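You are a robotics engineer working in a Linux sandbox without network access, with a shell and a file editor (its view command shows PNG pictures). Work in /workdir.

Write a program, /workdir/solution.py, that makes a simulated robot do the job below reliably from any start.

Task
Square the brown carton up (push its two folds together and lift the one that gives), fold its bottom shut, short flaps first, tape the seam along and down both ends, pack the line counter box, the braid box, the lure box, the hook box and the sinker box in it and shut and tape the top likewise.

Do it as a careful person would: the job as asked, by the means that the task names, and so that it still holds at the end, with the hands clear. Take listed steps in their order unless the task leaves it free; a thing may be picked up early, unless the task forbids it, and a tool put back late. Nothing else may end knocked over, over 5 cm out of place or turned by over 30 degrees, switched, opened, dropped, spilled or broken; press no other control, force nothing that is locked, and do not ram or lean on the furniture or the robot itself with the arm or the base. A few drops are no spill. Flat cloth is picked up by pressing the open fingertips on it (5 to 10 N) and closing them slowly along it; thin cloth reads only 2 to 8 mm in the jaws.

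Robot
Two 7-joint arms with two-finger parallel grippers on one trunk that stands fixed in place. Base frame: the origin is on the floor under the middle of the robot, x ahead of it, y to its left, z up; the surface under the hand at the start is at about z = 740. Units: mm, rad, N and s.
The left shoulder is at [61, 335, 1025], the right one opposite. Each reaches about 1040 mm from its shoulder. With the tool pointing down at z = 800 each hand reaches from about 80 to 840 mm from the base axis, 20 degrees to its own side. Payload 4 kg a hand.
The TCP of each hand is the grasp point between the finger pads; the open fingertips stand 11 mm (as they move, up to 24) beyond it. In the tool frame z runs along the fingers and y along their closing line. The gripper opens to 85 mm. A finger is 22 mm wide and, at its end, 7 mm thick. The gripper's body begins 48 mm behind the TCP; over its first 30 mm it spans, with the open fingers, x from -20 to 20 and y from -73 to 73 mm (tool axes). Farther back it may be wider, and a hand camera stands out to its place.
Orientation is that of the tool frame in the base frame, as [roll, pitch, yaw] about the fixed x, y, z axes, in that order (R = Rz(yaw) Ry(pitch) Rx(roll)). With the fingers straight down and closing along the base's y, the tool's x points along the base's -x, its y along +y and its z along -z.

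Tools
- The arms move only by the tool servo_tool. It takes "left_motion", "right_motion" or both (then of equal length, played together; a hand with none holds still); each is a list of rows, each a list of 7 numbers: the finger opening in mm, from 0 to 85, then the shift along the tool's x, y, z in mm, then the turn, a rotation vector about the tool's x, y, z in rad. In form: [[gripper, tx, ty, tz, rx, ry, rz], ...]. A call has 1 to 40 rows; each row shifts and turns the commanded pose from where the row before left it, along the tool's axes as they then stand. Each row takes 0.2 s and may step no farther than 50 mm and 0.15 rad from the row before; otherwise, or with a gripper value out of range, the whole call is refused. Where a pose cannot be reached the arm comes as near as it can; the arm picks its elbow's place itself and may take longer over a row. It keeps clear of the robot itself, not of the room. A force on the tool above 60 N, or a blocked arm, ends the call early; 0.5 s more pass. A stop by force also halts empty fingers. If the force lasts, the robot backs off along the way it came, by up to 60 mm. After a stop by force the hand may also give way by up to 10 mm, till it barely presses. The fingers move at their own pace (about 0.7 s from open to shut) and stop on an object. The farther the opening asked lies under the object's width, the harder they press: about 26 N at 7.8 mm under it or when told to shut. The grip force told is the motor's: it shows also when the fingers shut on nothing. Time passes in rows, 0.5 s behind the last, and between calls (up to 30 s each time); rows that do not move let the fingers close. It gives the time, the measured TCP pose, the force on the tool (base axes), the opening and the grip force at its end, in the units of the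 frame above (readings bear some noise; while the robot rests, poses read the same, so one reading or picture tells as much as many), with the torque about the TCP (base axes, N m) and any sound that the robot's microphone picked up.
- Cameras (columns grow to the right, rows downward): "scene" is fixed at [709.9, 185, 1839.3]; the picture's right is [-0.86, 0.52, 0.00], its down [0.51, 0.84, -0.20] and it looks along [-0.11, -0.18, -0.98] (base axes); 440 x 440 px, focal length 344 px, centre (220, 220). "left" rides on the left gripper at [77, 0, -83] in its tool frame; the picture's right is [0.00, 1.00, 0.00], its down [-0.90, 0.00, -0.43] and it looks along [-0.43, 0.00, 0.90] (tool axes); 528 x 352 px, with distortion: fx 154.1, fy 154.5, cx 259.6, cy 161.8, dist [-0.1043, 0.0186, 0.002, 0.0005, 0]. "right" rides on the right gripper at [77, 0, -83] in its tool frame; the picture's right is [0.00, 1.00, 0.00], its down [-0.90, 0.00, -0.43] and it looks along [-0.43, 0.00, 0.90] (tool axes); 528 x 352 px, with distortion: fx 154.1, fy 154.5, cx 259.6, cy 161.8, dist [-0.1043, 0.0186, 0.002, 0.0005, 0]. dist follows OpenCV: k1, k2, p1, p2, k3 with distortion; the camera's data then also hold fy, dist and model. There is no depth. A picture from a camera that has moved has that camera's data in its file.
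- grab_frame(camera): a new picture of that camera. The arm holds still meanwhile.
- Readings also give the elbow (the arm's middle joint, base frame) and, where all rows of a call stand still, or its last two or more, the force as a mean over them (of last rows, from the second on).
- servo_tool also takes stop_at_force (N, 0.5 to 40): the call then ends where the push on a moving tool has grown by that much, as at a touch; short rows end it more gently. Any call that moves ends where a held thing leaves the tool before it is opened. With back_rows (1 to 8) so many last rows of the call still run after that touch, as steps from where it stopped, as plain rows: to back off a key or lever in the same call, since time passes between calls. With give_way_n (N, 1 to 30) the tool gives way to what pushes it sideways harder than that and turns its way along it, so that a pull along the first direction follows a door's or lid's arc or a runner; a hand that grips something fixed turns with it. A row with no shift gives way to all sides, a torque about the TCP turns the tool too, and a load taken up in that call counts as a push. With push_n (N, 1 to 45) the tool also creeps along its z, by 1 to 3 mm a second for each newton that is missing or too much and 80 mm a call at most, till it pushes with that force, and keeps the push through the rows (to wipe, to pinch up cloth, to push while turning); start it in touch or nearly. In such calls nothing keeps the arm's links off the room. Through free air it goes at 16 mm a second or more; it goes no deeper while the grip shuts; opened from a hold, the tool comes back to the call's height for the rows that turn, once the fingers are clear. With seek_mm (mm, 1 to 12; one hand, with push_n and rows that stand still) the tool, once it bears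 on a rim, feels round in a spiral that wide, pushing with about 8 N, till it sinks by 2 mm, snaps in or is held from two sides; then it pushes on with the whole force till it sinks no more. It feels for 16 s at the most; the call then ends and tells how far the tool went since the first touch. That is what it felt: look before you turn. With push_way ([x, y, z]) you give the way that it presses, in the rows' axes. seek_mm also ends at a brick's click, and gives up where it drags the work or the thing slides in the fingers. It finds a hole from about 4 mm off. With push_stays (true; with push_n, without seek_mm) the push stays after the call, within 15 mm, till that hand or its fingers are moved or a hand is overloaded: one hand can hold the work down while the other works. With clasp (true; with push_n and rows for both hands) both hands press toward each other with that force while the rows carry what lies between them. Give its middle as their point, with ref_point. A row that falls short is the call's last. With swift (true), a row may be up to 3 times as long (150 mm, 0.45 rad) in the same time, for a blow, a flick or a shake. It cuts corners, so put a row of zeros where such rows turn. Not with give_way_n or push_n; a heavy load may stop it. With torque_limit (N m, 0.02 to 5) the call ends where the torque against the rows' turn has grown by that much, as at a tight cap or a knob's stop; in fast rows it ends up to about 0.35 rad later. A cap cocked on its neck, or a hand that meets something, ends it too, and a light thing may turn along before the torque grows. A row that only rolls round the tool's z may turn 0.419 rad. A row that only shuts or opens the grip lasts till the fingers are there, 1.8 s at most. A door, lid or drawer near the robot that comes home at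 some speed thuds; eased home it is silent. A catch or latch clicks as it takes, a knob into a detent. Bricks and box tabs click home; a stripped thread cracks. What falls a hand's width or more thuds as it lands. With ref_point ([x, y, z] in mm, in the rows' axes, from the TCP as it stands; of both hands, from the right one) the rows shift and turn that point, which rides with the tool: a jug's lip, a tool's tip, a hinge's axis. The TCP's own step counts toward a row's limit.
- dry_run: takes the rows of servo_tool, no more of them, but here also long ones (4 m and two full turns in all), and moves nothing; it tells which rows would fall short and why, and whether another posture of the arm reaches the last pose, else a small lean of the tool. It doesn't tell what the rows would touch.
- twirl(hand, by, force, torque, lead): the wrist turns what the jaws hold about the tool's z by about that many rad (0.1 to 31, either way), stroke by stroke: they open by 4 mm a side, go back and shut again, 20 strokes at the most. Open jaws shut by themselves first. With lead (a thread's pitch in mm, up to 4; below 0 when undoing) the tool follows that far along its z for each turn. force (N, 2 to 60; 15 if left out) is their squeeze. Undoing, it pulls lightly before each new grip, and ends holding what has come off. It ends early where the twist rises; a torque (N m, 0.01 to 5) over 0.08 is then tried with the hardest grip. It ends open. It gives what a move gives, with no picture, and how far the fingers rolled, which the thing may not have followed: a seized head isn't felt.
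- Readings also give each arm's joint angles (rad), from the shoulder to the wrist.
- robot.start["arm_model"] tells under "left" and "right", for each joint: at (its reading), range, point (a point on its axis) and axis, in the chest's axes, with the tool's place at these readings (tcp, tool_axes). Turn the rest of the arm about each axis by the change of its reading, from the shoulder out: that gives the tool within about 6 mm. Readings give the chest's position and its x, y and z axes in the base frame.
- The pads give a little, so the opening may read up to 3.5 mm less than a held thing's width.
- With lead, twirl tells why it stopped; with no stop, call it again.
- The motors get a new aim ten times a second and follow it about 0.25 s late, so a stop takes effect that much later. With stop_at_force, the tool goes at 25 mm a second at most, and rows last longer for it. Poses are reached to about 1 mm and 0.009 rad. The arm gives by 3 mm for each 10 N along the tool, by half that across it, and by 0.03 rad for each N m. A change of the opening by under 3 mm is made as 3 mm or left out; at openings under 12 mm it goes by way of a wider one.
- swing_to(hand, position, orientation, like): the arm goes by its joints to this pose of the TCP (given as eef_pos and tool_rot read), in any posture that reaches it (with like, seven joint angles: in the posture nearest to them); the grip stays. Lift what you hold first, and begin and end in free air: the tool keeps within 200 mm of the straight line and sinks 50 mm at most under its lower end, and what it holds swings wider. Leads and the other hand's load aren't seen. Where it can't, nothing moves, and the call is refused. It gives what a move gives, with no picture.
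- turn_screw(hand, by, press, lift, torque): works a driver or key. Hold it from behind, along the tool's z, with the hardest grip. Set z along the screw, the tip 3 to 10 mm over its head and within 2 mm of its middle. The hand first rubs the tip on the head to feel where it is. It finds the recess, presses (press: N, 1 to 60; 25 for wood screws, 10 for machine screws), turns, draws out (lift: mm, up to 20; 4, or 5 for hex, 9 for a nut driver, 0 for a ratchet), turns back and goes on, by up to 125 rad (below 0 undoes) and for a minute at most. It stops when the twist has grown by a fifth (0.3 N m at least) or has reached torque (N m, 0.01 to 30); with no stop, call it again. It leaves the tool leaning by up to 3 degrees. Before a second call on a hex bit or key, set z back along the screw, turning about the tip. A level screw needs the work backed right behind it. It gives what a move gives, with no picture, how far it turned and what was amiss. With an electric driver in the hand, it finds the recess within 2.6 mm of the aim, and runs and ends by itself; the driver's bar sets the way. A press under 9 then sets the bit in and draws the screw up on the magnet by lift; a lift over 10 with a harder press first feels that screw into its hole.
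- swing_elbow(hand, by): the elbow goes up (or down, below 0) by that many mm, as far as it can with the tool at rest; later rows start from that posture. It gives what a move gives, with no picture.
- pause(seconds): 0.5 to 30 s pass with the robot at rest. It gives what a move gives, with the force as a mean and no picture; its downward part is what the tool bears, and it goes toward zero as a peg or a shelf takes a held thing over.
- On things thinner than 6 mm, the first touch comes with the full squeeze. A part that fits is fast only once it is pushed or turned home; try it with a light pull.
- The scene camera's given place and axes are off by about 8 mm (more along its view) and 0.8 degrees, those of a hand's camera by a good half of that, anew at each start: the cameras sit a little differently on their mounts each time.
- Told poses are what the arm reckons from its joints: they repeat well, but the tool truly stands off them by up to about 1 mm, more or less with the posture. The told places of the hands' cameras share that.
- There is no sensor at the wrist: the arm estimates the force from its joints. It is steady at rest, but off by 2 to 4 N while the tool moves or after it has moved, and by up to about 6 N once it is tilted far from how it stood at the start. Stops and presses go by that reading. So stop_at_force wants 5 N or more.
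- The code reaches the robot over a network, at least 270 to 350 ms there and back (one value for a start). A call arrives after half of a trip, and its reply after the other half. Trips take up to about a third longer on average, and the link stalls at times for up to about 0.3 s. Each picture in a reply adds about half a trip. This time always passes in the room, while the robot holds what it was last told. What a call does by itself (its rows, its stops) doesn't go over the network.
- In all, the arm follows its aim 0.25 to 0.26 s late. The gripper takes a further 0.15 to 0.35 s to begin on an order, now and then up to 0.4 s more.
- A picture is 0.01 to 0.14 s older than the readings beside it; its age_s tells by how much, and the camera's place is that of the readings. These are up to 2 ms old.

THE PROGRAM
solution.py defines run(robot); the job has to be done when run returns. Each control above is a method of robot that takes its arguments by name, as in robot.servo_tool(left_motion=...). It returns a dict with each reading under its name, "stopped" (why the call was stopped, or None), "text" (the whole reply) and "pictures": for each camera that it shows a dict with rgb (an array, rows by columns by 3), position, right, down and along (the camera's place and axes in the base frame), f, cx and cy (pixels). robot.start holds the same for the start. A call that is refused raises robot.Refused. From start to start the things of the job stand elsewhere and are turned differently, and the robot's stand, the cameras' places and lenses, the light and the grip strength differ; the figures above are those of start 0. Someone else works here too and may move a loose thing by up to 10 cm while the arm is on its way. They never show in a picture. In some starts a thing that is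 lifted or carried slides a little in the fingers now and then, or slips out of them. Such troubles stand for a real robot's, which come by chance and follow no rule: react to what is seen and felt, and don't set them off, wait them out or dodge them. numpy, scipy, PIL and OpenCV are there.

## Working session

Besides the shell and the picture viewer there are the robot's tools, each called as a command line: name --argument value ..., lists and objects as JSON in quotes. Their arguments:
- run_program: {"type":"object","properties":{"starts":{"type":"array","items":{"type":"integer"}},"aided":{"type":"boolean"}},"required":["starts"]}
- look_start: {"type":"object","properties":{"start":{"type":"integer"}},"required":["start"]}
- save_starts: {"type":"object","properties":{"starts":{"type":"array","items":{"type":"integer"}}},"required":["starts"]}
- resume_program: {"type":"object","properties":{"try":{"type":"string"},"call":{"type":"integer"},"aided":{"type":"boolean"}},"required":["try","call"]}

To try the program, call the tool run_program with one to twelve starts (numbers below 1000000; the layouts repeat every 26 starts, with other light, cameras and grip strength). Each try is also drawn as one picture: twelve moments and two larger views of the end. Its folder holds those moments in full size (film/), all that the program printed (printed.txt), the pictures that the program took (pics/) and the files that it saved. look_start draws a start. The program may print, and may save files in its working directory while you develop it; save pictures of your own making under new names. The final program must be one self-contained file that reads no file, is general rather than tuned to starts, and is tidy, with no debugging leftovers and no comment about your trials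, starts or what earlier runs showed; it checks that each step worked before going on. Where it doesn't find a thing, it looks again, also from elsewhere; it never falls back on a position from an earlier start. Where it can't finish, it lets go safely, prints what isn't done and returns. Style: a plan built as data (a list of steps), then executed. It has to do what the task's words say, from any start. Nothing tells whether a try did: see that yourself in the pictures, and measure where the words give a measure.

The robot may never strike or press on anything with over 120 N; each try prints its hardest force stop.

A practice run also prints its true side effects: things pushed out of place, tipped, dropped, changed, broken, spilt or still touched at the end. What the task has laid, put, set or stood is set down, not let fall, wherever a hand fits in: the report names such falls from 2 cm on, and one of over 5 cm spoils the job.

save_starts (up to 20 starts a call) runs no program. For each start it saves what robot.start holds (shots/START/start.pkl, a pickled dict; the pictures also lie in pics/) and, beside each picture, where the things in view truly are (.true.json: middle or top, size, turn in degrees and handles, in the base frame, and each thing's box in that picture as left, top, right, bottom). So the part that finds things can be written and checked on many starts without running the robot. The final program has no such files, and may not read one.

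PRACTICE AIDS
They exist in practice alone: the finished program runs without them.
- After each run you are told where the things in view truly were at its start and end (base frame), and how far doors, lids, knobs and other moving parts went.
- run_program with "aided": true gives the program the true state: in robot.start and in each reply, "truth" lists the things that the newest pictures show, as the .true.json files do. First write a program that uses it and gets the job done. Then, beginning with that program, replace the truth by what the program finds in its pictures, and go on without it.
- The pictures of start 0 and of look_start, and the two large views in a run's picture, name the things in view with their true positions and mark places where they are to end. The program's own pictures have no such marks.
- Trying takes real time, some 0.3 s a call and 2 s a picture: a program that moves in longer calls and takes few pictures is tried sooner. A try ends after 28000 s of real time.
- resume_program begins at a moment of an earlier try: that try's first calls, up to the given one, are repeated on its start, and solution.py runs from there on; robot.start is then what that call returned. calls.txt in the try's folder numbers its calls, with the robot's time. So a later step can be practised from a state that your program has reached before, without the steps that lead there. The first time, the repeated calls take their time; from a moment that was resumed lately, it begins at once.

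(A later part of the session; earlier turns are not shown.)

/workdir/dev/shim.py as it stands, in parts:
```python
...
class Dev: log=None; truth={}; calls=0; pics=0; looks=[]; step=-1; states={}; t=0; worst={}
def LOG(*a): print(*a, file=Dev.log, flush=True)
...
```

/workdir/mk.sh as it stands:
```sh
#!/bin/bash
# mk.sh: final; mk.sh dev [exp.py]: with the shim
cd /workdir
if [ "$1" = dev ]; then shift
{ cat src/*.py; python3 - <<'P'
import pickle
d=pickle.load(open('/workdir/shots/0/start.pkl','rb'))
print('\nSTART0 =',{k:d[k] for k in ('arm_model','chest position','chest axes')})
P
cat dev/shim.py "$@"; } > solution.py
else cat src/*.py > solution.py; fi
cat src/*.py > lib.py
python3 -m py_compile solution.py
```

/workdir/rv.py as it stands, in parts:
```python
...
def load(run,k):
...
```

run_program --starts '[1040,1042,1044,1046,1048,1050,1052,1054,1056,1058,1060,1062]'

```text
start 1040: the program ran to its end; ended at 1235 s after 572 calls; force stops 0; side effects: none; picture: runs/073_start1040/film.png
truly, at the start (base frame, mm): line counter box middle [600.0, -205.0, 760.0], turned 102.0 degrees; brown carton inside top [731.0, 266.0, 818.0], turned -151.0 degrees; braid box middle [676.0, -33.0, 758.0], turned -44.0 degrees; lure box middle [444.0, -69.0, 754.0], turned -107.0 degrees; hook box middle [491.0, 42.0, 752.0], turned -137.0 degrees; sinker box middle [410.0, 55.0, 754.0], turned -139.0 degrees; brown carton back top flap middle [666.0, 76.0, 751.0], turned to 0.0 degrees (shut 90.0, open 0.0); brown carton back bottom flap middle [579.0, 231.0, 751.0], turned to 0.0 degrees (shut 90.0, open 0.0); brown carton back wall middle [623.0, 153.0, 751.0], turned to 178.0 degrees (shut 90.0, open 0.0); brown carton front bottom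 flap middle [710.0, 304.0, 742.0], turned to 0.0 degrees (shut 90.0, open 0.0); carton leaflet middle [854.0, -264.0, 825.0], turned -135.0 degrees; brown carton left bottom flap middle [742.0, 318.0, 748.0], turned to 0.0 degrees (shut 90.0, open 0.0)
truly, at the end (base frame, mm): brown carton middle [696.0, 189.0, 792.0], turned -72.0 degrees; brown carton left wall middle [590.0, 270.0, 792.0], turned to 87.5 degrees (shut 90.0, open 0.0); brown carton left top flap middle [603.0, 234.0, 839.0], turned to 90.0 degrees (shut 90.0, open 0.0)
truly, parts that move: brown carton back top flap turns from 90 (shut) to 0 (open) degrees: 0 at the start, -4.3 to 90.6 on the way, 90.2 at the end; brown carton back bottom flap turns from 90 (shut) to 0 (open) degrees: 0 at the start, -2.4 to 90.3 on the way, 90 at the end; brown carton back wall turns from 90 (shut) to 0 (open) degrees: 178 at the start, 45 to 178 on the way, 92.5 at the end; brown carton front bottom flap turns from 90 (shut) to 0 (open) degrees: 0 at the start, 0 to 90.3 on the way, 90 at the end; brown carton left bottom flap turns from 90 (shut) to 0 (open) degrees: 0 at the start, 0 to 132.6 on the way, 89.7 at the end; brown carton left wall turns from 90 (shut) to 0 (open) degrees: 2 at the start, 2 to 135 on the way, 87.5 at the end; brown carton left top flap turns from 90 (shut) to 0 (open) degrees: 0 at the start, 0 to 129.4 on the way, 90 at the end; brown carton front top flap turns from 90 (shut) to 0 (open) degrees: 0 at the start, 0 to 90.3 on the way, 90.3 at the end
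The carton is packed and taped.

start 1042: the program ran to its end; ended at 1295 s after 572 calls; force stops 0; side effects: none; picture: runs/073_start1042/film.png
truly, at the start (base frame, mm): line counter box middle [602.0, -220.0, 760.0], turned 145.0 degrees; brown carton inside top [688.0, 91.0, 818.0], turned -165.0 degrees; braid box middle [455.0, -205.0, 758.0], turned 139.0 degrees; lure box middle [347.0, -116.0, 754.0], turned -54.0 degrees; hook box middle [671.0, -170.0, 752.0], turned 112.0 degrees; sinker box middle [396.0, -31.0, 754.0], turned 51.0 degrees; brown carton back bottom flap middle [531.0, 96.0, 751.0], turned to 0.0 degrees (shut 90.0, open 0.0); brown carton back wall middle [554.0, 10.0, 751.0], turned to 178.0 degrees (shut 90.0, open 0.0); brown carton front bottom flap middle [676.0, 134.0, 742.0], turned to 0.0 degrees (shut 90.0, open 0.0); brown carton left bottom flap middle [711.0, 139.0, 748.0], turned to 0.0 degrees (shut 90.0, open 0.0); brown carton back top flap middle [576.0, -76.0, 751.0], turned to 0.0 degrees (shut 90.0, open 0.0); brown carton left wall middle [733.0, 57.0, 748.0], turned to 2.0 degrees (shut 90.0, open 0.0); brown carton front top flap middle [721.0, -38.0, 742.0], turned to 0.0 degrees (shut 90.0, open 0.0); brown carton left top flap middle [754.0, -26.0, 748.0], turned to 0.0 degrees (shut 90.0, open 0.0)
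truly, at the end (base frame, mm): brown carton middle [706.0, 75.0, 792.0], turned -93.0 degrees
truly, parts that move: brown carton back bottom flap turns from 90 (shut) to 0 (open) degrees: 0 at the start, -2.5 to 90.3 on the way, 90 at the end; brown carton back wall turns from 90 (shut) to 0 (open) degrees: 178 at the start, 45 to 178 on the way, 92.5 at the end; brown carton front bottom flap turns from 90 (shut) to 0 (open) degrees: 0 at the start, 0 to 90.3 on the way, 90 at the end; brown carton left bottom flap turns from 90 (shut) to 0 (open) degrees: 0 at the start, 0 to 132.8 on the way, 89.7 at the end; brown carton back top flap turns from 90 (shut) to 0 (open) degrees: 0 at the start, -2.1 to 90.3 on the way, 90.2 at the end; brown carton left wall turns from 90 (shut) to 0 (open) degrees: 2 at the start, 2 to 135 on the way, 87.5 at the end; brown carton front top flap turns from 90 (shut) to 0 (open) degrees: 0 at the start, -0.1 to 90.3 on the way, 90.3 at the end; brown carton left top flap turns from 90 (shut) to 0 (open) degrees: 0 at the start, 0 to 124.5 on the way, 90 at the end
The carton is packed and taped.

start 1044: the program ran to its end; ended at 1198 s after 539 calls; force stops 0; side effects: none; picture: runs/073_start1044/film.png
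truly, at the start (base frame, mm): line counter box middle [513.0, -251.0, 760.0], turned 64.0 degrees; brown carton inside top [619.0, 230.0, 818.0], turned -135.0 degrees; braid box middle [497.0, -80.0, 758.0], turned -42.0 degrees; lure box middle [428.0, -128.0, 754.0], turned 106.0 degrees; hook box middle [606.0, -115.0, 752.0], turned -115.0 degrees; sinker box middle [336.0, 93.0, 754.0], turned 129.0 degrees; brown carton back top flap middle [607.0, 29.0, 751.0], turned to 0.0 degrees (shut 90.0, open 0.0); brown carton back wall middle [545.0, 92.0, 751.0], turned to 178.0 degrees (shut 90.0, open 0.0); brown carton back bottom flap middle [482.0, 155.0, 751.0], turned to 0.0 degrees (shut 90.0, open 0.0); brown carton front bottom flap middle [588.0, 261.0, 742.0], turned to 0.0 degrees (shut 90.0, open 0.0); brown carton left bottom flap middle [615.0, 283.0, 748.0], turned to 0.0 degrees (shut 90.0, open 0.0); carton leaflet middle [834.0, -226.0, 825.0], turned -135.0 degrees; brown carton left wall middle [675.0, 223.0, 748.0], turned to 2.0 degrees (shut 90.0, open 0.0); brown carton front top flap middle [713.0, 135.0, 742.0], turned to 0.0 degrees (shut 90.0, open 0.0); brown carton left top flap middle [735.0, 163.0, 748.0], turned to 0.0 degrees (shut 90.0, open 0.0)
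truly, at the end (base frame, mm): brown carton middle [705.0, 126.0, 792.0], turned -82.0 degrees; brown carton left wall middle [614.0, 223.0, 792.0], turned to 87.6 degrees (shut 90.0, open 0.0); brown carton left top flap middle [621.0, 186.0, 839.0], turned to 90.0 degrees (shut 90.0, open 0.0)
truly, parts that move: brown carton back top flap turns from 90 (shut) to 0 (open) degrees: 0 at the start, -3.9 to 90.6 on the way, 90.2 at the end; brown carton back wall turns from 90 (shut) to 0 (open) degrees: 178 at the start, 45 to 178 on the way, 92.4 at the end; brown carton back bottom flap turns from 90 (shut) to 0 (open) degrees: 0 at the start, -2.6 to 90.3 on the way, 90 at the end; brown carton front bottom flap turns from 90 (shut) to 0 (open) degrees: 0 at the start, 0 to 90.3 on the way, 90 at the end; brown carton left bottom flap turns from 90 (shut) to 0 (open) degrees: 0 at the start, 0 to 135 on the way, 89.7 at the end; brown carton left wall turns from 90 (shut) to 0 (open) degrees: 2 at the start, 2 to 135 on the way, 87.6 at the end; brown carton front top flap turns from 90 (shut) to 0 (open) degrees: 0 at the start, 0 to 90.3 on the way, 90.3 at the end; brown carton left top flap turns from 90 (shut) to 0 (open) degrees: 0 at the start, 0 to 128.1 on the way, 90 at the end
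The carton is packed and taped.

start 1046: the program ran to its end; ended at 1216 s after 552 calls; force stops 0; side effects: none; picture: runs/073_start1046/film.png
truly, at the start (base frame, mm): line counter box middle [597.0, -161.0, 760.0], turned -59.0 degrees; brown carton inside top [650.0, 355.0, 818.0], turned -140.0 degrees; braid box middle [507.0, -26.0, 758.0], turned -80.0 degrees; lure box middle [681.0, -64.0, 754.0], turned 34.0 degrees; hook box middle [422.0, 21.0, 752.0], turned 32.0 degrees; sinker box middle [345.0, 71.0, 754.0], turned 42.0 degrees; brown carton back bottom flap middle [506.0, 293.0, 751.0], turned to 0.0 degrees (shut 90.0, open 0.0); brown carton right bottom flap middle [482.0, 267.0, 744.0], turned to -0.0 degrees (shut 90.0, open 0.0); brown carton back wall middle [563.0, 225.0, 751.0], turned to 178.0 degrees (shut 90.0, open 0.0); brown carton right wall middle [536.0, 202.0, 744.0], turned to 2.0 degrees (shut 90.0, open 0.0); brown carton front bottom flap middle [622.0, 389.0, 742.0], turned to 0.0 degrees (shut 90.0, open 0.0); brown carton left bottom flap middle [651.0, 408.0, 748.0], turned to 0.0 degrees (shut 90.0, open 0.0); brown carton back top flap middle [620.0, 156.0, 751.0], turned to 0.0 degrees (shut 90.0, open 0.0); brown carton right top flap middle [591.0, 137.0, 744.0], turned to -0.0 degrees (shut 90.0, open 0.0); brown carton left wall middle [705.0, 343.0, 748.0], turned to 2.0 degrees (shut 90.0, open 0.0); brown carton front top flap middle [735.0, 252.0, 742.0], turned to 0.0 degrees (shut 90.0, open 0.0)
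truly, at the end (base frame, mm): brown carton middle [717.0, 165.0, 792.0], turned -77.0 degrees; brown carton left wall middle [618.0, 254.0, 792.0], turned to 87.5 degrees (shut 90.0, open 0.0); brown carton left top flap middle [628.0, 217.0, 839.0], turned to 90.0 degrees (shut 90.0, open 0.0)
truly, parts that move: brown carton back bottom flap turns from 90 (shut) to 0 (open) degrees: 0 at the start, -2.3 to 90.3 on the way, 90 at the end; brown carton right bottom flap turns from 90 (shut) to 0 (open) degrees: -0 at the start, -0 to 131.9 on the way, 89.7 at the end; brown carton back wall turns from 90 (shut) to 0 (open) degrees: 178 at the start, 45 to 178 on the way, 92.5 at the end; brown carton right wall turns from 90 (shut) to 0 (open) degrees: 2 at the start, 2 to 92.8 on the way, 87.5 at the end; brown carton front bottom flap turns from 90 (shut) to 0 (open) degrees: 0 at the start, 0 to 90.3 on the way, 90 at the end; brown carton left bottom flap turns from 90 (shut) to 0 (open) degrees: 0 at the start, 0 to 134.1 on the way, 89.7 at the end; brown carton back top flap turns from 90 (shut) to 0 (open) degrees: 0 at the start, -3.7 to 90.4 on the way, 90.2 at the end; brown carton right top flap turns from 90 (shut) to 0 (open) degrees: -0 at the start, -0 to 126.4 on the way, 90 at the end
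The carton is packed and taped.

start 1048: the program ran to its end; ended at 1174 s after 542 calls; force stops 0; side effects: none; picture: runs/073_start1048/film.png
truly, at the start (base frame, mm): line counter box middle [550.0, -197.0, 760.0], turned 93.0 degrees; brown carton inside top [618.0, 234.0, 818.0], turned -112.0 degrees; braid box middle [465.0, -103.0, 758.0], turned 135.0 degrees; lure box middle [409.0, 95.0, 754.0], turned -100.0 degrees; hook box middle [298.0, 1.0, 752.0], turned 160.0 degrees; sinker box middle [630.0, -94.0, 754.0], turned -65.0 degrees; brown carton left bottom flap middle [594.0, 282.0, 748.0], turned to 0.0 degrees (shut 90.0, open 0.0); brown carton front bottom flap middle [577.0, 251.0, 742.0], turned to 0.0 degrees (shut 90.0, open 0.0); brown carton left wall middle [673.0, 250.0, 748.0], turned to 2.0 degrees (shut 90.0, open 0.0); brown carton back bottom flap middle [521.0, 112.0, 751.0], turned to 0.0 degrees (shut 90.0, open 0.0); brown carton left top flap middle [751.0, 218.0, 748.0], turned to 0.0 degrees (shut 90.0, open 0.0); brown carton front top flap middle [742.0, 184.0, 742.0], turned to 0.0 degrees (shut 90.0, open 0.0); brown carton back wall middle [603.0, 78.0, 751.0], turned to 178.0 degrees (shut 90.0, open 0.0); brown carton back top flap middle [685.0, 45.0, 751.0], turned to 0.0 degrees (shut 90.0, open 0.0)
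truly, at the end (base frame, mm): brown carton middle [680.0, 142.0, 792.0], turned -77.0 degrees; brown carton left wall middle [582.0, 232.0, 792.0], turned to 87.6 degrees (shut 90.0, open 0.0); brown carton left top flap middle [591.0, 195.0, 839.0], turned to 90.0 degrees (shut 90.0, open 0.0)
truly, parts that move: brown carton left bottom flap turns from 90 (shut) to 0 (open) degrees: 0 at the start, 0 to 136.4 on the way, 89.7 at the end; brown carton front bottom flap turns from 90 (shut) to 0 (open) degrees: 0 at the start, 0 to 90.3 on the way, 90 at the end; brown carton left wall turns from 90 (shut) to 0 (open) degrees: 2 at the start, 2 to 135 on the way, 87.6 at the end; brown carton back bottom flap turns from 90 (shut) to 0 (open) degrees: 0 at the start, -2.3 to 90.3 on the way, 90 at the end; brown carton left top flap turns from 90 (shut) to 0 (open) degrees: 0 at the start, 0 to 127.8 on the way, 90 at the end; brown carton front top flap turns from 90 (shut) to 0 (open) degrees: 0 at the start, 0 to 90.3 on the way, 90.3 at the end; brown carton back wall turns from 90 (shut) to 0 (open) degrees: 178 at the start, 45 to 178 on the way, 92.4 at the end; brown carton back top flap turns from 90 (shut) to 0 (open) degrees: 0 at the start, -3.3 to 90.4 on the way, 90.2 at the end
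The carton is packed and taped.

start 1050: the program ran to its end; ended at 1266 s after 572 calls; force stops 0; side effects: none; picture: runs/073_start1050/film.png
truly, at the start (base frame, mm): line counter box middle [576.0, -106.0, 760.0], turned 50.0 degrees; brown carton inside top [690.0, 230.0, 818.0], turned -135.0 degrees; braid box middle [691.0, -142.0, 758.0], turned -36.0 degrees; lure box middle [477.0, -60.0, 754.0], turned -134.0 degrees; hook box middle [429.0, -12.0, 752.0], turned -137.0 degrees; sinker box middle [329.0, -26.0, 754.0], turned -76.0 degrees; brown carton front bottom flap middle [658.0, 261.0, 742.0], turned to 0.0 degrees (shut 90.0, open 0.0); brown carton left bottom flap middle [686.0, 283.0, 748.0], turned to 0.0 degrees (shut 90.0, open 0.0); brown carton back bottom flap middle [552.0, 155.0, 751.0], turned to 0.0 degrees (shut 90.0, open 0.0); brown carton left wall middle [746.0, 223.0, 748.0], turned to 2.0 degrees (shut 90.0, open 0.0); brown carton back wall middle [615.0, 92.0, 751.0], turned to 178.0 degrees (shut 90.0, open 0.0); brown carton back top flap middle [678.0, 29.0, 751.0], turned to 0.0 degrees (shut 90.0, open 0.0); brown carton left top flap middle [806.0, 163.0, 748.0], turned to 0.0 degrees (shut 90.0, open 0.0); brown carton front top flap middle [784.0, 135.0, 742.0], turned to 0.0 degrees (shut 90.0, open 0.0)
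truly, at the end (base frame, mm): brown carton middle [714.0, 162.0, 792.0], turned -77.0 degrees; brown carton left wall middle [615.0, 251.0, 792.0], turned to 87.5 degrees (shut 90.0, open 0.0); brown carton left top flap middle [625.0, 215.0, 839.0], turned to 90.0 degrees (shut 90.0, open 0.0)
truly, parts that move: brown carton front bottom flap turns from 90 (shut) to 0 (open) degrees: 0 at the start, 0 to 90.3 on the way, 90 at the end; brown carton left bottom flap turns from 90 (shut) to 0 (open) degrees: 0 at the start, 0 to 133 on the way, 89.7 at the end; brown carton back bottom flap turns from 90 (shut) to 0 (open) degrees: 0 at the start, -2.5 to 90.3 on the way, 90 at the end; brown carton left wall turns from 90 (shut) to 0 (open) degrees: 2 at the start, 2 to 135 on the way, 87.5 at the end; brown carton back wall turns from 90 (shut) to 0 (open) degrees: 178 at the start, 45 to 178 on the way, 92.5 at the end; brown carton back top flap turns from 90 (shut) to 0 (open) degrees: 0 at the start, -3.9 to 90.3 on the way, 90.3 at the end; brown carton left top flap turns from 90 (shut) to 0 (open) degrees: 0 at the start, 0 to 127.1 on the way, 90 at the end; brown carton front top flap turns from 90 (shut) to 0 (open) degrees: 0 at the start, 0 to 90.3 on the way, 90.3 at the end
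The carton is packed and taped.

start 1052: the program ran to its end; ended at 1224 s after 563 calls; force stops 0; side effects: none; picture: runs/073_start1052/film.png
truly, at the start (base frame, mm): line counter box middle [668.0, -205.0, 760.0], turned 123.0 degrees; brown carton inside top [708.0, 104.0, 818.0], turned -150.0 degrees; braid box middle [583.0, -278.0, 758.0], turned 70.0 degrees; lure box middle [453.0, -133.0, 754.0], turned -123.0 degrees; hook box middle [741.0, -150.0, 752.0], turned 149.0 degrees; sinker box middle [419.0, -22.0, 754.0], turned -137.0 degrees; brown carton back bottom flap middle [556.0, 68.0, 751.0], turned to 0.0 degrees (shut 90.0, open 0.0); brown carton front bottom flap middle [686.0, 143.0, 742.0], turned to 0.0 degrees (shut 90.0, open 0.0); brown carton back wall middle [600.0, -9.0, 751.0], turned to 178.0 degrees (shut 90.0, open 0.0); brown carton left bottom flap middle [719.0, 157.0, 748.0], turned to 0.0 degrees (shut 90.0, open 0.0); brown carton left wall middle [761.0, 83.0, 748.0], turned to 2.0 degrees (shut 90.0, open 0.0); brown carton back top flap middle [644.0, -86.0, 751.0], turned to 0.0 degrees (shut 90.0, open 0.0); brown carton front top flap middle [775.0, -11.0, 742.0], turned to 0.0 degrees (shut 90.0, open 0.0); brown carton left top flap middle [803.0, 9.0, 748.0], turned to 0.0 degrees (shut 90.0, open 0.0)
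truly, at the end (base frame, mm): brown carton middle [709.0, 100.0, 792.0], turned -87.0 degrees
truly, parts that move: brown carton back bottom flap turns from 90 (shut) to 0 (open) degrees: 0 at the start, -2.6 to 90.3 on the way, 90.1 at the end; brown carton front bottom flap turns from 90 (shut) to 0 (open) degrees: 0 at the start, 0 to 90.3 on the way, 90 at the end; brown carton back wall turns from 90 (shut) to 0 (open) degrees: 178 at the start, 45 to 178 on the way, 92.5 at the end; brown carton left bottom flap turns from 90 (shut) to 0 (open) degrees: 0 at the start, 0 to 134.2 on the way, 89.7 at the end; brown carton left wall turns from 90 (shut) to 0 (open) degrees: 2 at the start, 2 to 135 on the way, 87.5 at the end; brown carton back top flap turns from 90 (shut) to 0 (open) degrees: 0 at the start, -4.6 to 90.6 on the way, 90.2 at the end; brown carton front top flap turns from 90 (shut) to 0 (open) degrees: 0 at the start, -0.4 to 90.3 on the way, 90.3 at the end; brown carton left top flap turns from 90 (shut) to 0 (open) degrees: 0 at the start, 0 to 128.3 on the way, 90 at the end
The carton is packed and taped.

start 1054: the program ran to its end; ended at 1193 s after 546 calls; force stops 0; side effects: none; picture: runs/073_start1054/film.png
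truly, at the start (base frame, mm): line counter box middle [555.0, -229.0, 760.0], turned -145.0 degrees; brown carton inside top [669.0, 204.0, 818.0], turned -137.0 degrees; braid box middle [681.0, -118.0, 758.0], turned 84.0 degrees; lure box middle [352.0, -39.0, 754.0], turned -10.0 degrees; hook box middle [414.0, 124.0, 752.0], turned -145.0 degrees; sinker box middle [473.0, -170.0, 754.0], turned 142.0 degrees; brown carton front bottom flap middle [639.0, 237.0, 742.0], turned to 0.0 degrees (shut 90.0, open 0.0); brown carton left bottom flap middle [667.0, 258.0, 748.0], turned to 0.0 degrees (shut 90.0, open 0.0); brown carton back bottom flap middle [529.0, 135.0, 751.0], turned to 0.0 degrees (shut 90.0, open 0.0); brown carton left wall middle [725.0, 195.0, 748.0], turned to 2.0 degrees (shut 90.0, open 0.0); brown carton back wall middle [589.0, 70.0, 751.0], turned to 178.0 degrees (shut 90.0, open 0.0); brown carton left top flap middle [783.0, 133.0, 748.0], turned to 0.0 degrees (shut 90.0, open 0.0); brown carton front top flap middle [760.0, 106.0, 742.0], turned to 0.0 degrees (shut 90.0, open 0.0); brown carton back top flap middle [650.0, 5.0, 751.0], turned to 0.0 degrees (shut 90.0, open 0.0)
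truly, at the end (base frame, mm): brown carton middle [679.0, 128.0, 792.0], turned -82.0 degrees; brown carton left wall middle [587.0, 224.0, 792.0], turned to 87.5 degrees (shut 90.0, open 0.0); brown carton left top flap middle [594.0, 187.0, 839.0], turned to 90.0 degrees (shut 90.0, open 0.0)
truly, parts that move: brown carton front bottom flap turns from 90 (shut) to 0 (open) degrees: 0 at the start, 0 to 90.3 on the way, 90 at the end; brown carton left bottom flap turns from 90 (shut) to 0 (open) degrees: 0 at the start, 0 to 137.2 on the way, 89.7 at the end; brown carton back bottom flap turns from 90 (shut) to 0 (open) degrees: 0 at the start, -2.5 to 90.3 on the way, 90 at the end; brown carton left wall turns from 90 (shut) to 0 (open) degrees: 2 at the start, 2 to 135 on the way, 87.5 at the end; brown carton back wall turns from 90 (shut) to 0 (open) degrees: 178 at the start, 45 to 178 on the way, 92.5 at the end; brown carton left top flap turns from 90 (shut) to 0 (open) degrees: 0 at the start, 0 to 129.1 on the way, 90 at the end; brown carton front top flap turns from 90 (shut) to 0 (open) degrees: 0 at the start, -0.5 to 90.3 on the way, 90.3 at the end; brown carton back top flap turns from 90 (shut) to 0 (open) degrees: 0 at the start, -4.3 to 90.6 on the way, 90.3 at the end
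The carton is packed and taped.

start 1056: the program ran to its end; ended at 1239 s after 576 calls; force stops 0; side effects: none; picture: runs/073_start1056/film.png
truly, at the start (base frame, mm): line counter box middle [618.0, -315.0, 760.0], turned 16.0 degrees; brown carton inside top [669.0, 212.0, 818.0], turned -132.0 degrees; braid box middle [558.0, -195.0, 758.0], turned 166.0 degrees; lure box middle [756.0, -175.0, 754.0], turned 39.0 degrees; hook box middle [480.0, -125.0, 752.0], turned -115.0 degrees; sinker box middle [424.0, -63.0, 754.0], turned -69.0 degrees; brown carton back top flap middle [668.0, 11.0, 751.0], turned to 0.0 degrees (shut 90.0, open 0.0); brown carton back bottom flap middle [536.0, 130.0, 751.0], turned to 0.0 degrees (shut 90.0, open 0.0); brown carton back wall middle [602.0, 71.0, 751.0], turned to 178.0 degrees (shut 90.0, open 0.0); brown carton front bottom flap middle [636.0, 241.0, 742.0], turned to 0.0 degrees (shut 90.0, open 0.0); brown carton left bottom flap middle [663.0, 265.0, 748.0], turned to 0.0 degrees (shut 90.0, open 0.0)
truly, at the end (base frame, mm): brown carton middle [716.0, 45.0, 792.0], turned -97.0 degrees
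truly, parts that move: brown carton back top flap turns from 90 (shut) to 0 (open) degrees: 0 at the start, -3.1 to 90.6 on the way, 90.3 at the end; brown carton back bottom flap turns from 90 (shut) to 0 (open) degrees: 0 at the start, -2.6 to 90.3 on the way, 90 at the end; brown carton back wall turns from 90 (shut) to 0 (open) degrees: 178 at the start, 45 to 178 on the way, 92.4 at the end; brown carton front bottom flap turns from 90 (shut) to 0 (open) degrees: 0 at the start, 0 to 90.7 on the way, 90 at the end; brown carton left bottom flap turns from 90 (shut) to 0 (open) degrees: 0 at the start, 0 to 135.9 on the way, 89.7 at the end; brown carton left wall turns from 90 (shut) to 0 (open) degrees: 2 at the start, 2 to 135 on the way, 87.6 at the end; brown carton left top flap turns from 90 (shut) to 0 (open) degrees: 0 at the start, 0 to 131.2 on the way, 90 at the end; brown carton front top flap turns from 90 (shut) to 0 (open) degrees: 0 at the start, -0.7 to 90.3 on the way, 90.3 at the end
The carton is packed and taped.

start 1058: the program ran to its end; ended at 1446 s after 659 calls; force stops 0; side effects: none; picture: runs/073_start1058/film.png
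truly, at the start (base frame, mm): line counter box middle [676.0, -83.0, 760.0], turned 82.0 degrees; brown carton inside top [671.0, 277.0, 818.0], turned -129.0 degrees; braid box middle [456.0, 10.0, 758.0], turned 26.0 degrees; lure box middle [404.0, -90.0, 754.0], turned -63.0 degrees; hook box middle [319.0, -10.0, 752.0], turned 134.0 degrees; sinker box middle [537.0, -132.0, 754.0], turned -103.0 degrees; brown carton front bottom flap middle [637.0, 305.0, 742.0], turned to 0.0 degrees (shut 90.0, open 0.0); brown carton left bottom flap middle [662.0, 330.0, 748.0], turned to 0.0 degrees (shut 90.0, open 0.0); brown carton back bottom flap middle [543.0, 188.0, 751.0], turned to 0.0 degrees (shut 90.0, open 0.0); brown carton left wall middle [728.0, 277.0, 748.0], turned to 2.0 degrees (shut 90.0, open 0.0); brown carton back wall middle [612.0, 133.0, 751.0], turned to 178.0 degrees (shut 90.0, open 0.0); brown carton back top flap middle [682.0, 77.0, 751.0], turned to 0.0 degrees (shut 90.0, open 0.0); brown carton left top flap middle [794.0, 224.0, 748.0], turned to 0.0 degrees (shut 90.0, open 0.0); brown carton front top flap middle [775.0, 194.0, 742.0], turned to 0.0 degrees (shut 90.0, open 0.0)
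truly, at the end (base frame, mm): brown carton middle [694.0, 159.0, 792.0], turned -77.0 degrees; brown carton left wall middle [594.0, 247.0, 792.0], turned to 87.5 degrees (shut 90.0, open 0.0); brown carton left top flap middle [605.0, 211.0, 839.0], turned to 89.9 degrees (shut 90.0, open 0.0)
truly, parts that move: brown carton front bottom flap turns from 90 (shut) to 0 (open) degrees: 0 at the start, 0 to 90.3 on the way, 90 at the end; brown carton left bottom flap turns from 90 (shut) to 0 (open) degrees: 0 at the start, 0 to 133.6 on the way, 89.7 at the end; brown carton back bottom flap turns from 90 (shut) to 0 (open) degrees: 0 at the start, -2.4 to 90.3 on the way, 90 at the end; brown carton left wall turns from 90 (shut) to 0 (open) degrees: 2 at the start, 2 to 135 on the way, 87.5 at the end; brown carton back wall turns from 90 (shut) to 0 (open) degrees: 178 at the start, 45 to 178 on the way, 92.5 at the end; brown carton back top flap turns from 90 (shut) to 0 (open) degrees: 0 at the start, -3.2 to 90.3 on the way, 90 at the end; brown carton left top flap turns from 90 (shut) to 0 (open) degrees: 0 at the start, 0 to 127.6 on the way, 89.9 at the end; brown carton front top flap turns from 90 (shut) to 0 (open) degrees: 0 at the start, 0 to 90.3 on the way, 90.2 at the end
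The carton is packed and taped.

start 1060: the program ran to its end; ended at 2247 s after 1029 calls; force stops 0; side effects: none; picture: runs/073_start1060/film.png
truly, at the start (base frame, mm): line counter box middle [509.0, -200.0, 760.0], turned -169.0 degrees; brown carton inside top [631.0, 177.0, 818.0], turned -128.0 degrees; braid box middle [463.0, -115.0, 758.0], turned -142.0 degrees; lure box middle [400.0, -64.0, 754.0], turned -141.0 degrees; hook box middle [308.0, -52.0, 752.0], turned -41.0 degrees; sinker box middle [326.0, 43.0, 754.0], turned -110.0 degrees; brown carton front bottom flap middle [596.0, 204.0, 742.0], turned to 0.0 degrees (shut 90.0, open 0.0); brown carton left bottom flap middle [621.0, 229.0, 748.0], turned to 0.0 degrees (shut 90.0, open 0.0); brown carton back bottom flap middle [505.0, 85.0, 751.0], turned to 0.0 degrees (shut 90.0, open 0.0); brown carton back top flap middle [646.0, -23.0, 751.0], turned to 0.0 degrees (shut 90.0, open 0.0); brown carton back wall middle [575.0, 31.0, 751.0], turned to 178.0 degrees (shut 90.0, open 0.0); carton leaflet middle [787.0, -250.0, 825.0], turned -142.0 degrees; brown carton left wall middle [688.0, 178.0, 748.0], turned to 2.0 degrees (shut 90.0, open 0.0); brown carton left top flap middle [755.0, 126.0, 748.0], turned to 0.0 degrees (shut 90.0, open 0.0); brown carton front top flap middle [737.0, 96.0, 742.0], turned to 0.0 degrees (shut 90.0, open 0.0)
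truly, at the end (base frame, mm): brown carton middle [671.0, 83.0, 792.0], turned -90.0 degrees; brown carton left wall middle [594.0, 192.0, 792.0], turned to 87.5 degrees (shut 90.0, open 0.0)
truly, parts that move: brown carton front bottom flap turns from 90 (shut) to 0 (open) degrees: 0 at the start, 0 to 90.3 on the way, 90 at the end; brown carton left bottom flap turns from 90 (shut) to 0 (open) degrees: 0 at the start, 0 to 132.5 on the way, 89.7 at the end; brown carton back bottom flap turns from 90 (shut) to 0 (open) degrees: 0 at the start, -2.5 to 90.3 on the way, 90 at the end; brown carton back top flap turns from 90 (shut) to 0 (open) degrees: 0 at the start, -2.7 to 90.7 on the way, 90.2 at the end; brown carton back wall turns from 90 (shut) to 0 (open) degrees: 178 at the start, 45 to 178 on the way, 92.5 at the end; brown carton left wall turns from 90 (shut) to 0 (open) degrees: 2 at the start, 2 to 135 on the way, 87.5 at the end; brown carton left top flap turns from 90 (shut) to 0 (open) degrees: 0 at the start, 0 to 131.4 on the way, 90 at the end; brown carton front top flap turns from 90 (shut) to 0 (open) degrees: 0 at the start, -0.3 to 90.3 on the way, 90.3 at the end
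Could not tape the top: the tape does not show all along.
Could not tape the top: the tape does not show all along.
The carton is packed and taped.

start 1062: the program ran to its end; ended at 1272 s after 561 calls; force stops 0; side effects: none; picture: runs/073_start1062/film.png
truly, at the start (base frame, mm): line counter box middle [597.0, -157.0, 760.0], turned 7.0 degrees; brown carton inside top [687.0, 236.0, 818.0], turned -152.0 degrees; braid box middle [462.0, -132.0, 758.0], turned -17.0 degrees; lure box middle [442.0, -25.0, 754.0], turned -134.0 degrees; hook box middle [391.0, 9.0, 752.0], turned -125.0 degrees; sinker box middle [375.0, 111.0, 754.0], turned 88.0 degrees; brown carton back bottom flap middle [534.0, 205.0, 751.0], turned to 0.0 degrees (shut 90.0, open 0.0); brown carton front bottom flap middle [667.0, 275.0, 742.0], turned to 0.0 degrees (shut 90.0, open 0.0); brown carton back top flap middle [618.0, 48.0, 751.0], turned to 0.0 degrees (shut 90.0, open 0.0); brown carton left bottom flap middle [699.0, 288.0, 748.0], turned to 0.0 degrees (shut 90.0, open 0.0); brown carton back wall middle [576.0, 126.0, 751.0], turned to 178.0 degrees (shut 90.0, open 0.0); brown carton left wall middle [739.0, 213.0, 748.0], turned to 2.0 degrees (shut 90.0, open 0.0); carton leaflet middle [869.0, -190.0, 825.0], turned -135.0 degrees; brown carton front top flap middle [750.0, 118.0, 742.0], turned to 0.0 degrees (shut 90.0, open 0.0)
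truly, at the end (base frame, mm): brown carton middle [708.0, 100.0, 792.0], turned -86.0 degrees
truly, parts that move: brown carton back bottom flap turns from 90 (shut) to 0 (open) degrees: 0 at the start, -2.5 to 90.3 on the way, 90 at the end; brown carton front bottom flap turns from 90 (shut) to 0 (open) degrees: 0 at the start, 0 to 90.3 on the way, 90 at the end; brown carton back top flap turns from 90 (shut) to 0 (open) degrees: 0 at the start, -4.5 to 90.3 on the way, 90.2 at the end; brown carton left bottom flap turns from 90 (shut) to 0 (open) degrees: 0 at the start, 0 to 134.1 on the way, 89.7 at the end; brown carton back wall turns from 90 (shut) to 0 (open) degrees: 178 at the start, 45 to 178 on the way, 92.4 at the end; brown carton left wall turns from 90 (shut) to 0 (open) degrees: 2 at the start, 2 to 135 on the way, 87.6 at the end; brown carton front top flap turns from 90 (shut) to 0 (open) degrees: 0 at the start, 0 to 90.3 on the way, 90.3 at the end; brown carton left top flap turns from 90 (shut) to 0 (open) degrees: 0 at the start, 0 to 129.1 on the way, 90 at the end
The carton is packed and taped.
```

```bash
cd /workdir; cat crops.py ls_pics.py; ls runs/073_start1060/pics | wc -l; ls runs/073_start1060/pics | tail -5; ls runs/073_start1060/film
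```

```text
import sys,glob,cv2,numpy as np
run=sys.argv[1]; box=eval(sys.argv[2]); gain=float(sys.argv[3]); cols=int(sys.argv[4]); ims=[]
for n in sys.argv[5:]:
    p=glob.glob(f'runs/{run}/pics/{int(n):03d}_*.png')[0]; im=cv2.imread(p)[box[1]:box[3],box[0]:box[2]]; k=1280/cols/im.shape[1]
    im=cv2.resize(np.clip(im*gain,0,255).astype(np.uint8),None,fx=k,fy=k,interpolation=cv2.INTER_CUBIC); cv2.putText(im,n,(5,20),0,0.7,(0,255,255),2); ims.append(im)
ims+=[ims[0]*0]*(-len(ims)%cols)
cv2.imwrite('v.png',np.vstack([np.hstack(ims[i:i+cols]) for i in range(0,len(ims),cols)]))
import sys,glob,json,numpy as np
run=sys.argv[1]; a,b=int(sys.argv[2]),int(sys.argv[3]); T={}
for l in open(f'runs/{run}/calls.txt'):
    w=l.split(); T[int(w[0])]=w[1]
P=sorted(glob.glob(f'runs/{run}/pics/*.json'),key=lambda p:int(p.split('/')[-1].split('_')[0]))
for p in P:
    n=int(p.split('/')[-1].split('_')[0])
    if a<=n<=b and 'scene' not in p:
        j=json.load(open(p))
        if eval(sys.argv[4] if len(sys.argv)>4 else 'True',dict(x=j['position'][0],y=j['position'][1],z=j['position'][2],d=j['along'])): print(p.split('/')[-1][:-5],np.round(j['position']).astype(int),end='; ')
824
993_left.png
994_right.json
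994_right.png
999_scene.json
999_scene.png
00_0s.png
01_811s.png
02_1141s.png
03_1436s.png
04_1637s.png
05_1741s.png
06_1856s.png
07_1981s.png
08_2094s.png
09_2139s.png
10_2192s.png
11_2247s.png
```

View /workdir/runs/073_start1060/film.png

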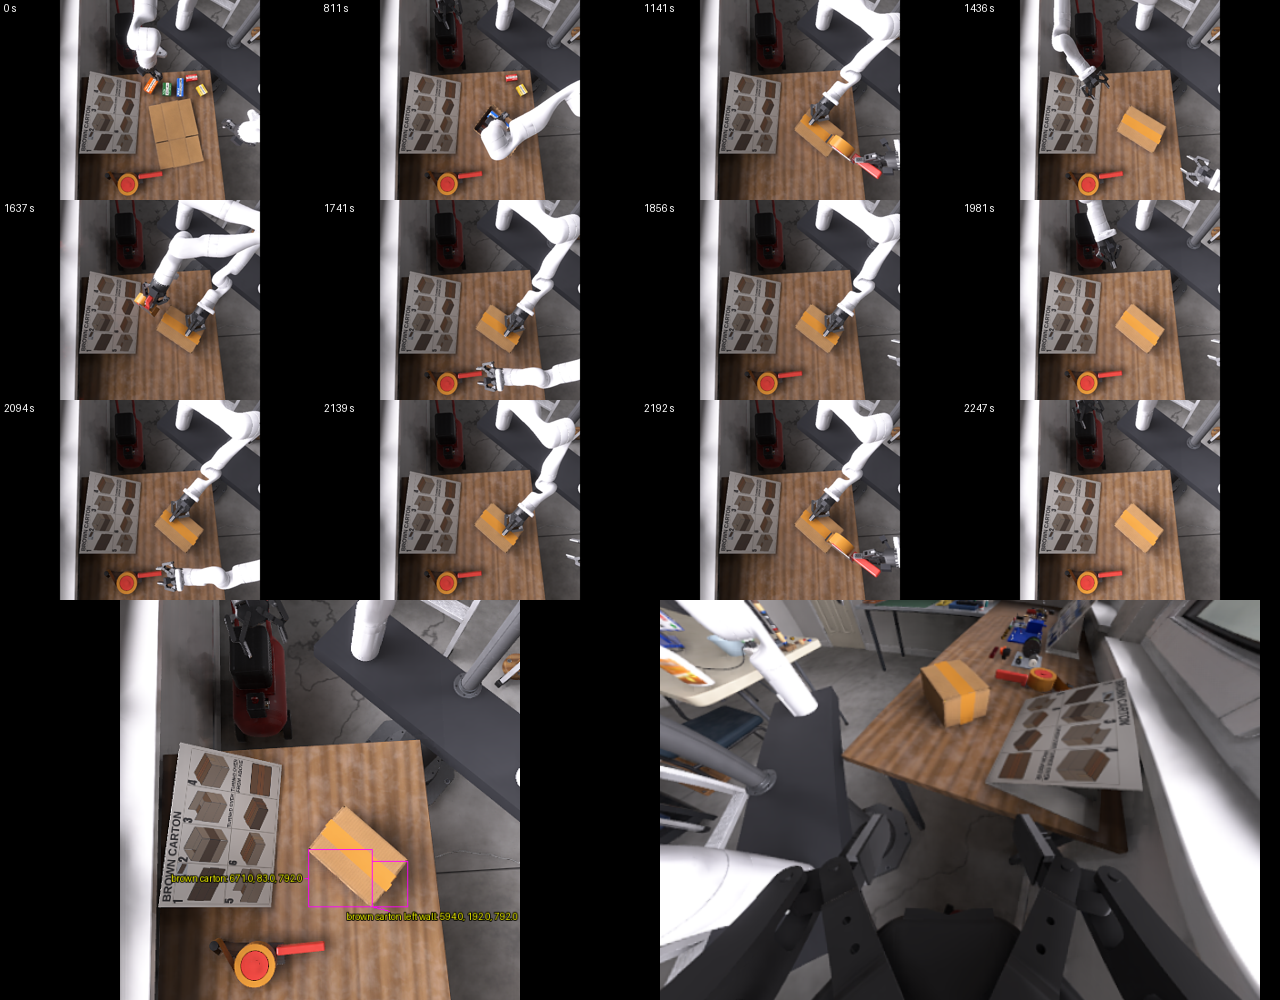

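```bash
cd /workdir && python ls_pics.py 073_start1060 500 1100 "abs(y-83)>240 and z<1000 and abs(d[1])>0.6 and x>500 and x<700"; cat t_tape.py | head -30
```

```text
import sys,glob
from rv import *
ims=[]
for run in sorted(glob.glob('runs/05*')):
    run=run[5:]
    try: D,P=data(run)
    except Exception as e: continue
    for k,l in enumerate(D['looks']):
        if l['step'] in (7,16) and l['kind']=='take' and [v[0] for v in l['views']]==['left','right']:
            try: job,V,l=load(run,k)
            except Exception as e: print(run,k,'ERR',e); continue
            W=job.carton.middle(); out=[]
            for hand,view in zip(HANDS,V):
                down = np.array([(SIDE[hand] * 114, y, z) for y in range(-12, 13, 4) for z in range(12, 26, 3)])
                top = np.array([(SIDE[hand] * x, y, 54) for y in (-15, -10, 10, 15) for x in range(10, 80, 8)])
                for strip in (down,top):
                    cs=[np.median(sample(view.rgb, view.pixels(apply(W, strip + j * 48*Y))), axis=0) for j in (0,-1,1)]
                    out.append('%.2f'%tape_shows(view,W,strip,48*Y)+' '+str((100*(np.log(cs[0]+10)-np.log((cs[1]+cs[2])/2+10))).round().astype(int)))
            print(run,k,' | '.join(out))
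```

```bash
cd /workdir && python ls_pics.py 073_start1060 540 720; echo; python -c "
import json,glob
p=glob.glob('runs/073_start1060/pics/993_left.json')[0]; print(json.load(open(p)))"
```

```text
540_left [ 500  -98 1037]; 541_right [551 128 954]; 548_left [ 489  318 1013]; 549_right [531  30 954]; 557_left [ 816  195 1032]; 563_left [825 184 948]; 570_left [573 394 975]; 571_right [ 592 -205  985]; 572_left [573 394 975]; 573_right [ 592 -205  985]; 579_left [ 478  394 1116]; 580_right [ 361 -450 1130]; 585_left [ 478  394 1116]; 586_right [533 131 954]; 590_left [834 172 949]; 594_left [900 114 882]; 598_left [ 497  -96 1037]; 600_left [ 497  -96 1037]; 601_right [533 131 954]; 608_left [ 488  318 1012]; 609_right [530  31 954]; 623_left [ 816  192 1101]; 624_right [ 356 -452 1131]; 628_left [755 144 969]; 632_left [823 125 885]; 641_right [ 488  -97 1228]; 650_left [ 491  185 1192]; 656_left [ 817  196 1033]; 662_left [827 187 950]; 668_left [576 396 977]; 669_right [ 590 -206  992]; 670_left [576 396 977]; 671_right [ 590 -206  992]; 677_left [ 460  395 1119]; 678_right [ 357 -452 1131]; 683_left [ 460  395 1119]; 684_right [510 121 955]; 688_left [824 188 951]; 692_left [889 132 883]; 696_left [ 512 -110 1040]; 698_left [ 512 -110 1040]; 699_right [511 121 956]; 706_left [ 439  299 1014]; 707_right [522  21 956]; 715_left [ 817  194 1032]; 
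{'position': [564.6, 393.1, 972.9], 'right': [-0.9878, -0.1547, 0.0192], 'down': [-0.1479, 0.8907, -0.4298], 'along': [0.0494, -0.4274, -0.9027], 'f': 154.1, 'cx': 259.6, 'cy': 161.8, 'fy': 154.5, 'dist': [-0.1043, 0.0186, 0.002, 0.0005, 0], 'model': 'radial', 'age_s': 0.049}
```

```bash
cd /workdir && python ls_pics.py 073_start1060 940 1100 "z<1000 and abs(y-83)>240"; python crops.py 073_start1060 "(130,40,400,260)" 1.0 3 572 573 670 671 1019 1020 2>&1 | tail -1
```

```text
991_left [565 393 973]; 992_right [ 576 -207  993]; 993_left [565 393 973]; 994_right [ 576 -207  993]; 1052_left [575 380 974]; 1053_right [ 570 -217  985]; 1054_left [575 380 974]; 1055_right [ 570 -217  985]; IndexError: list index out of range
```

```bash
cd /workdir && python crops.py 073_start1060 "(130,60,400,280)" 1.0 3 572 670 1054 573 671 1055
```

```text
(no output)
```

View /workdir/v.png

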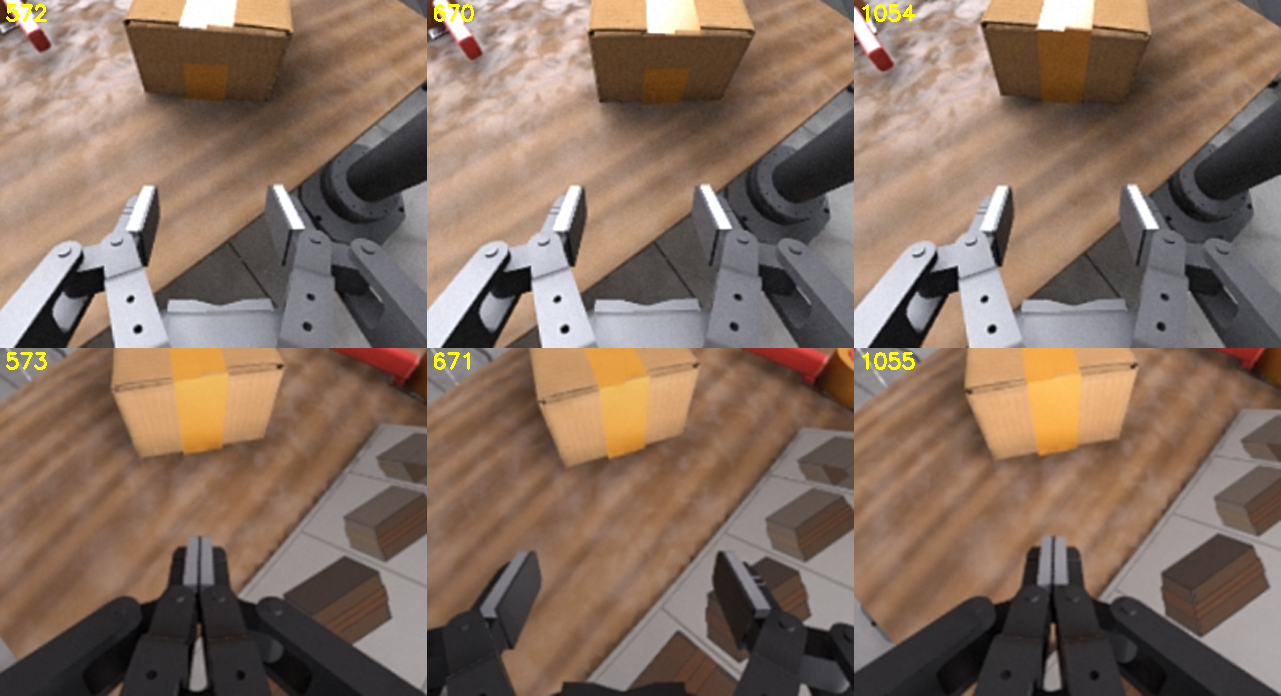

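```bash
cd /workdir; cat > /tmp/d.py <<'P'
LAST=16
_taped=taped
def taped(job):
    r=_taped(job); LOG('  TAPED',r)
    Dev.untaped=getattr(Dev,'untaped',0)+(not r)
    if Dev.untaped>=2: raise KeyError('enough')
    return r
P
./mk.sh dev /tmp/d.py
```

```text
(no output)
```

run_program --starts '[1060]' --aided true

```text
start 1060: the program ran to its end; ended at 1251 s after 562 calls; force stops 0; side effects: none; picture: runs/074_start1060/film.png
truly, at the start (base frame, mm): line counter box middle [509.0, -200.0, 760.0], turned -169.0 degrees; brown carton inside top [631.0, 177.0, 818.0], turned -128.0 degrees; braid box middle [463.0, -115.0, 758.0], turned -142.0 degrees; lure box middle [400.0, -64.0, 754.0], turned -141.0 degrees; hook box middle [308.0, -52.0, 752.0], turned -41.0 degrees; sinker box middle [326.0, 43.0, 754.0], turned -110.0 degrees; brown carton front bottom flap middle [596.0, 204.0, 742.0], turned to 0.0 degrees (shut 90.0, open 0.0); brown carton left bottom flap middle [621.0, 229.0, 748.0], turned to 0.0 degrees (shut 90.0, open 0.0); brown carton back bottom flap middle [505.0, 85.0, 751.0], turned to 0.0 degrees (shut 90.0, open 0.0); brown carton back top flap middle [646.0, -23.0, 751.0], turned to 0.0 degrees (shut 90.0, open 0.0); brown carton back wall middle [575.0, 31.0, 751.0], turned to 178.0 degrees (shut 90.0, open 0.0); carton leaflet middle [787.0, -250.0, 825.0], turned -142.0 degrees; brown carton left wall middle [688.0, 178.0, 748.0], turned to 2.0 degrees (shut 90.0, open 0.0); brown carton left top flap middle [755.0, 126.0, 748.0], turned to 0.0 degrees (shut 90.0, open 0.0); brown carton front top flap middle [737.0, 96.0, 742.0], turned to 0.0 degrees (shut 90.0, open 0.0)
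truly, at the end (base frame, mm): brown carton middle [684.0, 102.0, 792.0], turned -88.0 degrees; brown carton right wall middle [611.0, -16.0, 792.0], turned to 87.6 degrees (shut 90.0, open 0.0); brown carton left wall middle [602.0, 207.0, 792.0], turned to 87.6 degrees (shut 90.0, open 0.0); carton leaflet middle [787.0, -250.0, 825.0], turned -142.0 degrees; brown carton right top flap middle [609.0, 22.0, 839.0], turned to 90.0 degrees (shut 90.0, open 0.0); brown carton left top flap middle [605.0, 169.0, 839.0], turned to 90.0 degrees (shut 90.0, open 0.0); brown carton back top flap middle [569.0, 91.0, 843.0], turned to 90.2 degrees (shut 90.0, open 0.0); brown carton front top flap middle [645.0, 100.0, 843.0], turned to 90.3 degrees (shut 90.0, open 0.0); brown carton back wall middle [530.0, 89.0, 792.0], turned to 92.4 degrees (shut 90.0, open 0.0); counter rail middle [986.0, 426.0, 752.0], turned -135.0 degrees; clip-on line counter middle [1002.0, 353.0, 768.0], turned -135.0 degrees
truly, parts that move: brown carton front bottom flap turns from 90 (shut) to 0 (open) degrees: 0 at the start, 0 to 90.3 on the way, 90 at the end; brown carton left bottom flap turns from 90 (shut) to 0 (open) degrees: 0 at the start, 0 to 134 on the way, 89.7 at the end; brown carton back bottom flap turns from 90 (shut) to 0 (open) degrees: 0 at the start, -2.5 to 90.3 on the way, 90 at the end; brown carton back top flap turns from 90 (shut) to 0 (open) degrees: 0 at the start, -2.7 to 90.6 on the way, 90.2 at the end; brown carton back wall turns from 90 (shut) to 0 (open) degrees: 178 at the start, 45 to 178 on the way, 92.4 at the end; brown carton left wall turns from 90 (shut) to 0 (open) degrees: 2 at the start, 2 to 135 on the way, 87.6 at the end; brown carton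 left top flap turns from 90 (shut) to 0 (open) degrees: 0 at the start, 0 to 129.7 on the way, 90 at the end; brown carton front top flap turns from 90 (shut) to 0 (open) degrees: 0 at the start, 0 to 90.3 on the way, 90.3 at the end
Could not turn the carton over: the right arm finds no way to [610. -71. 887.].
done 16
```

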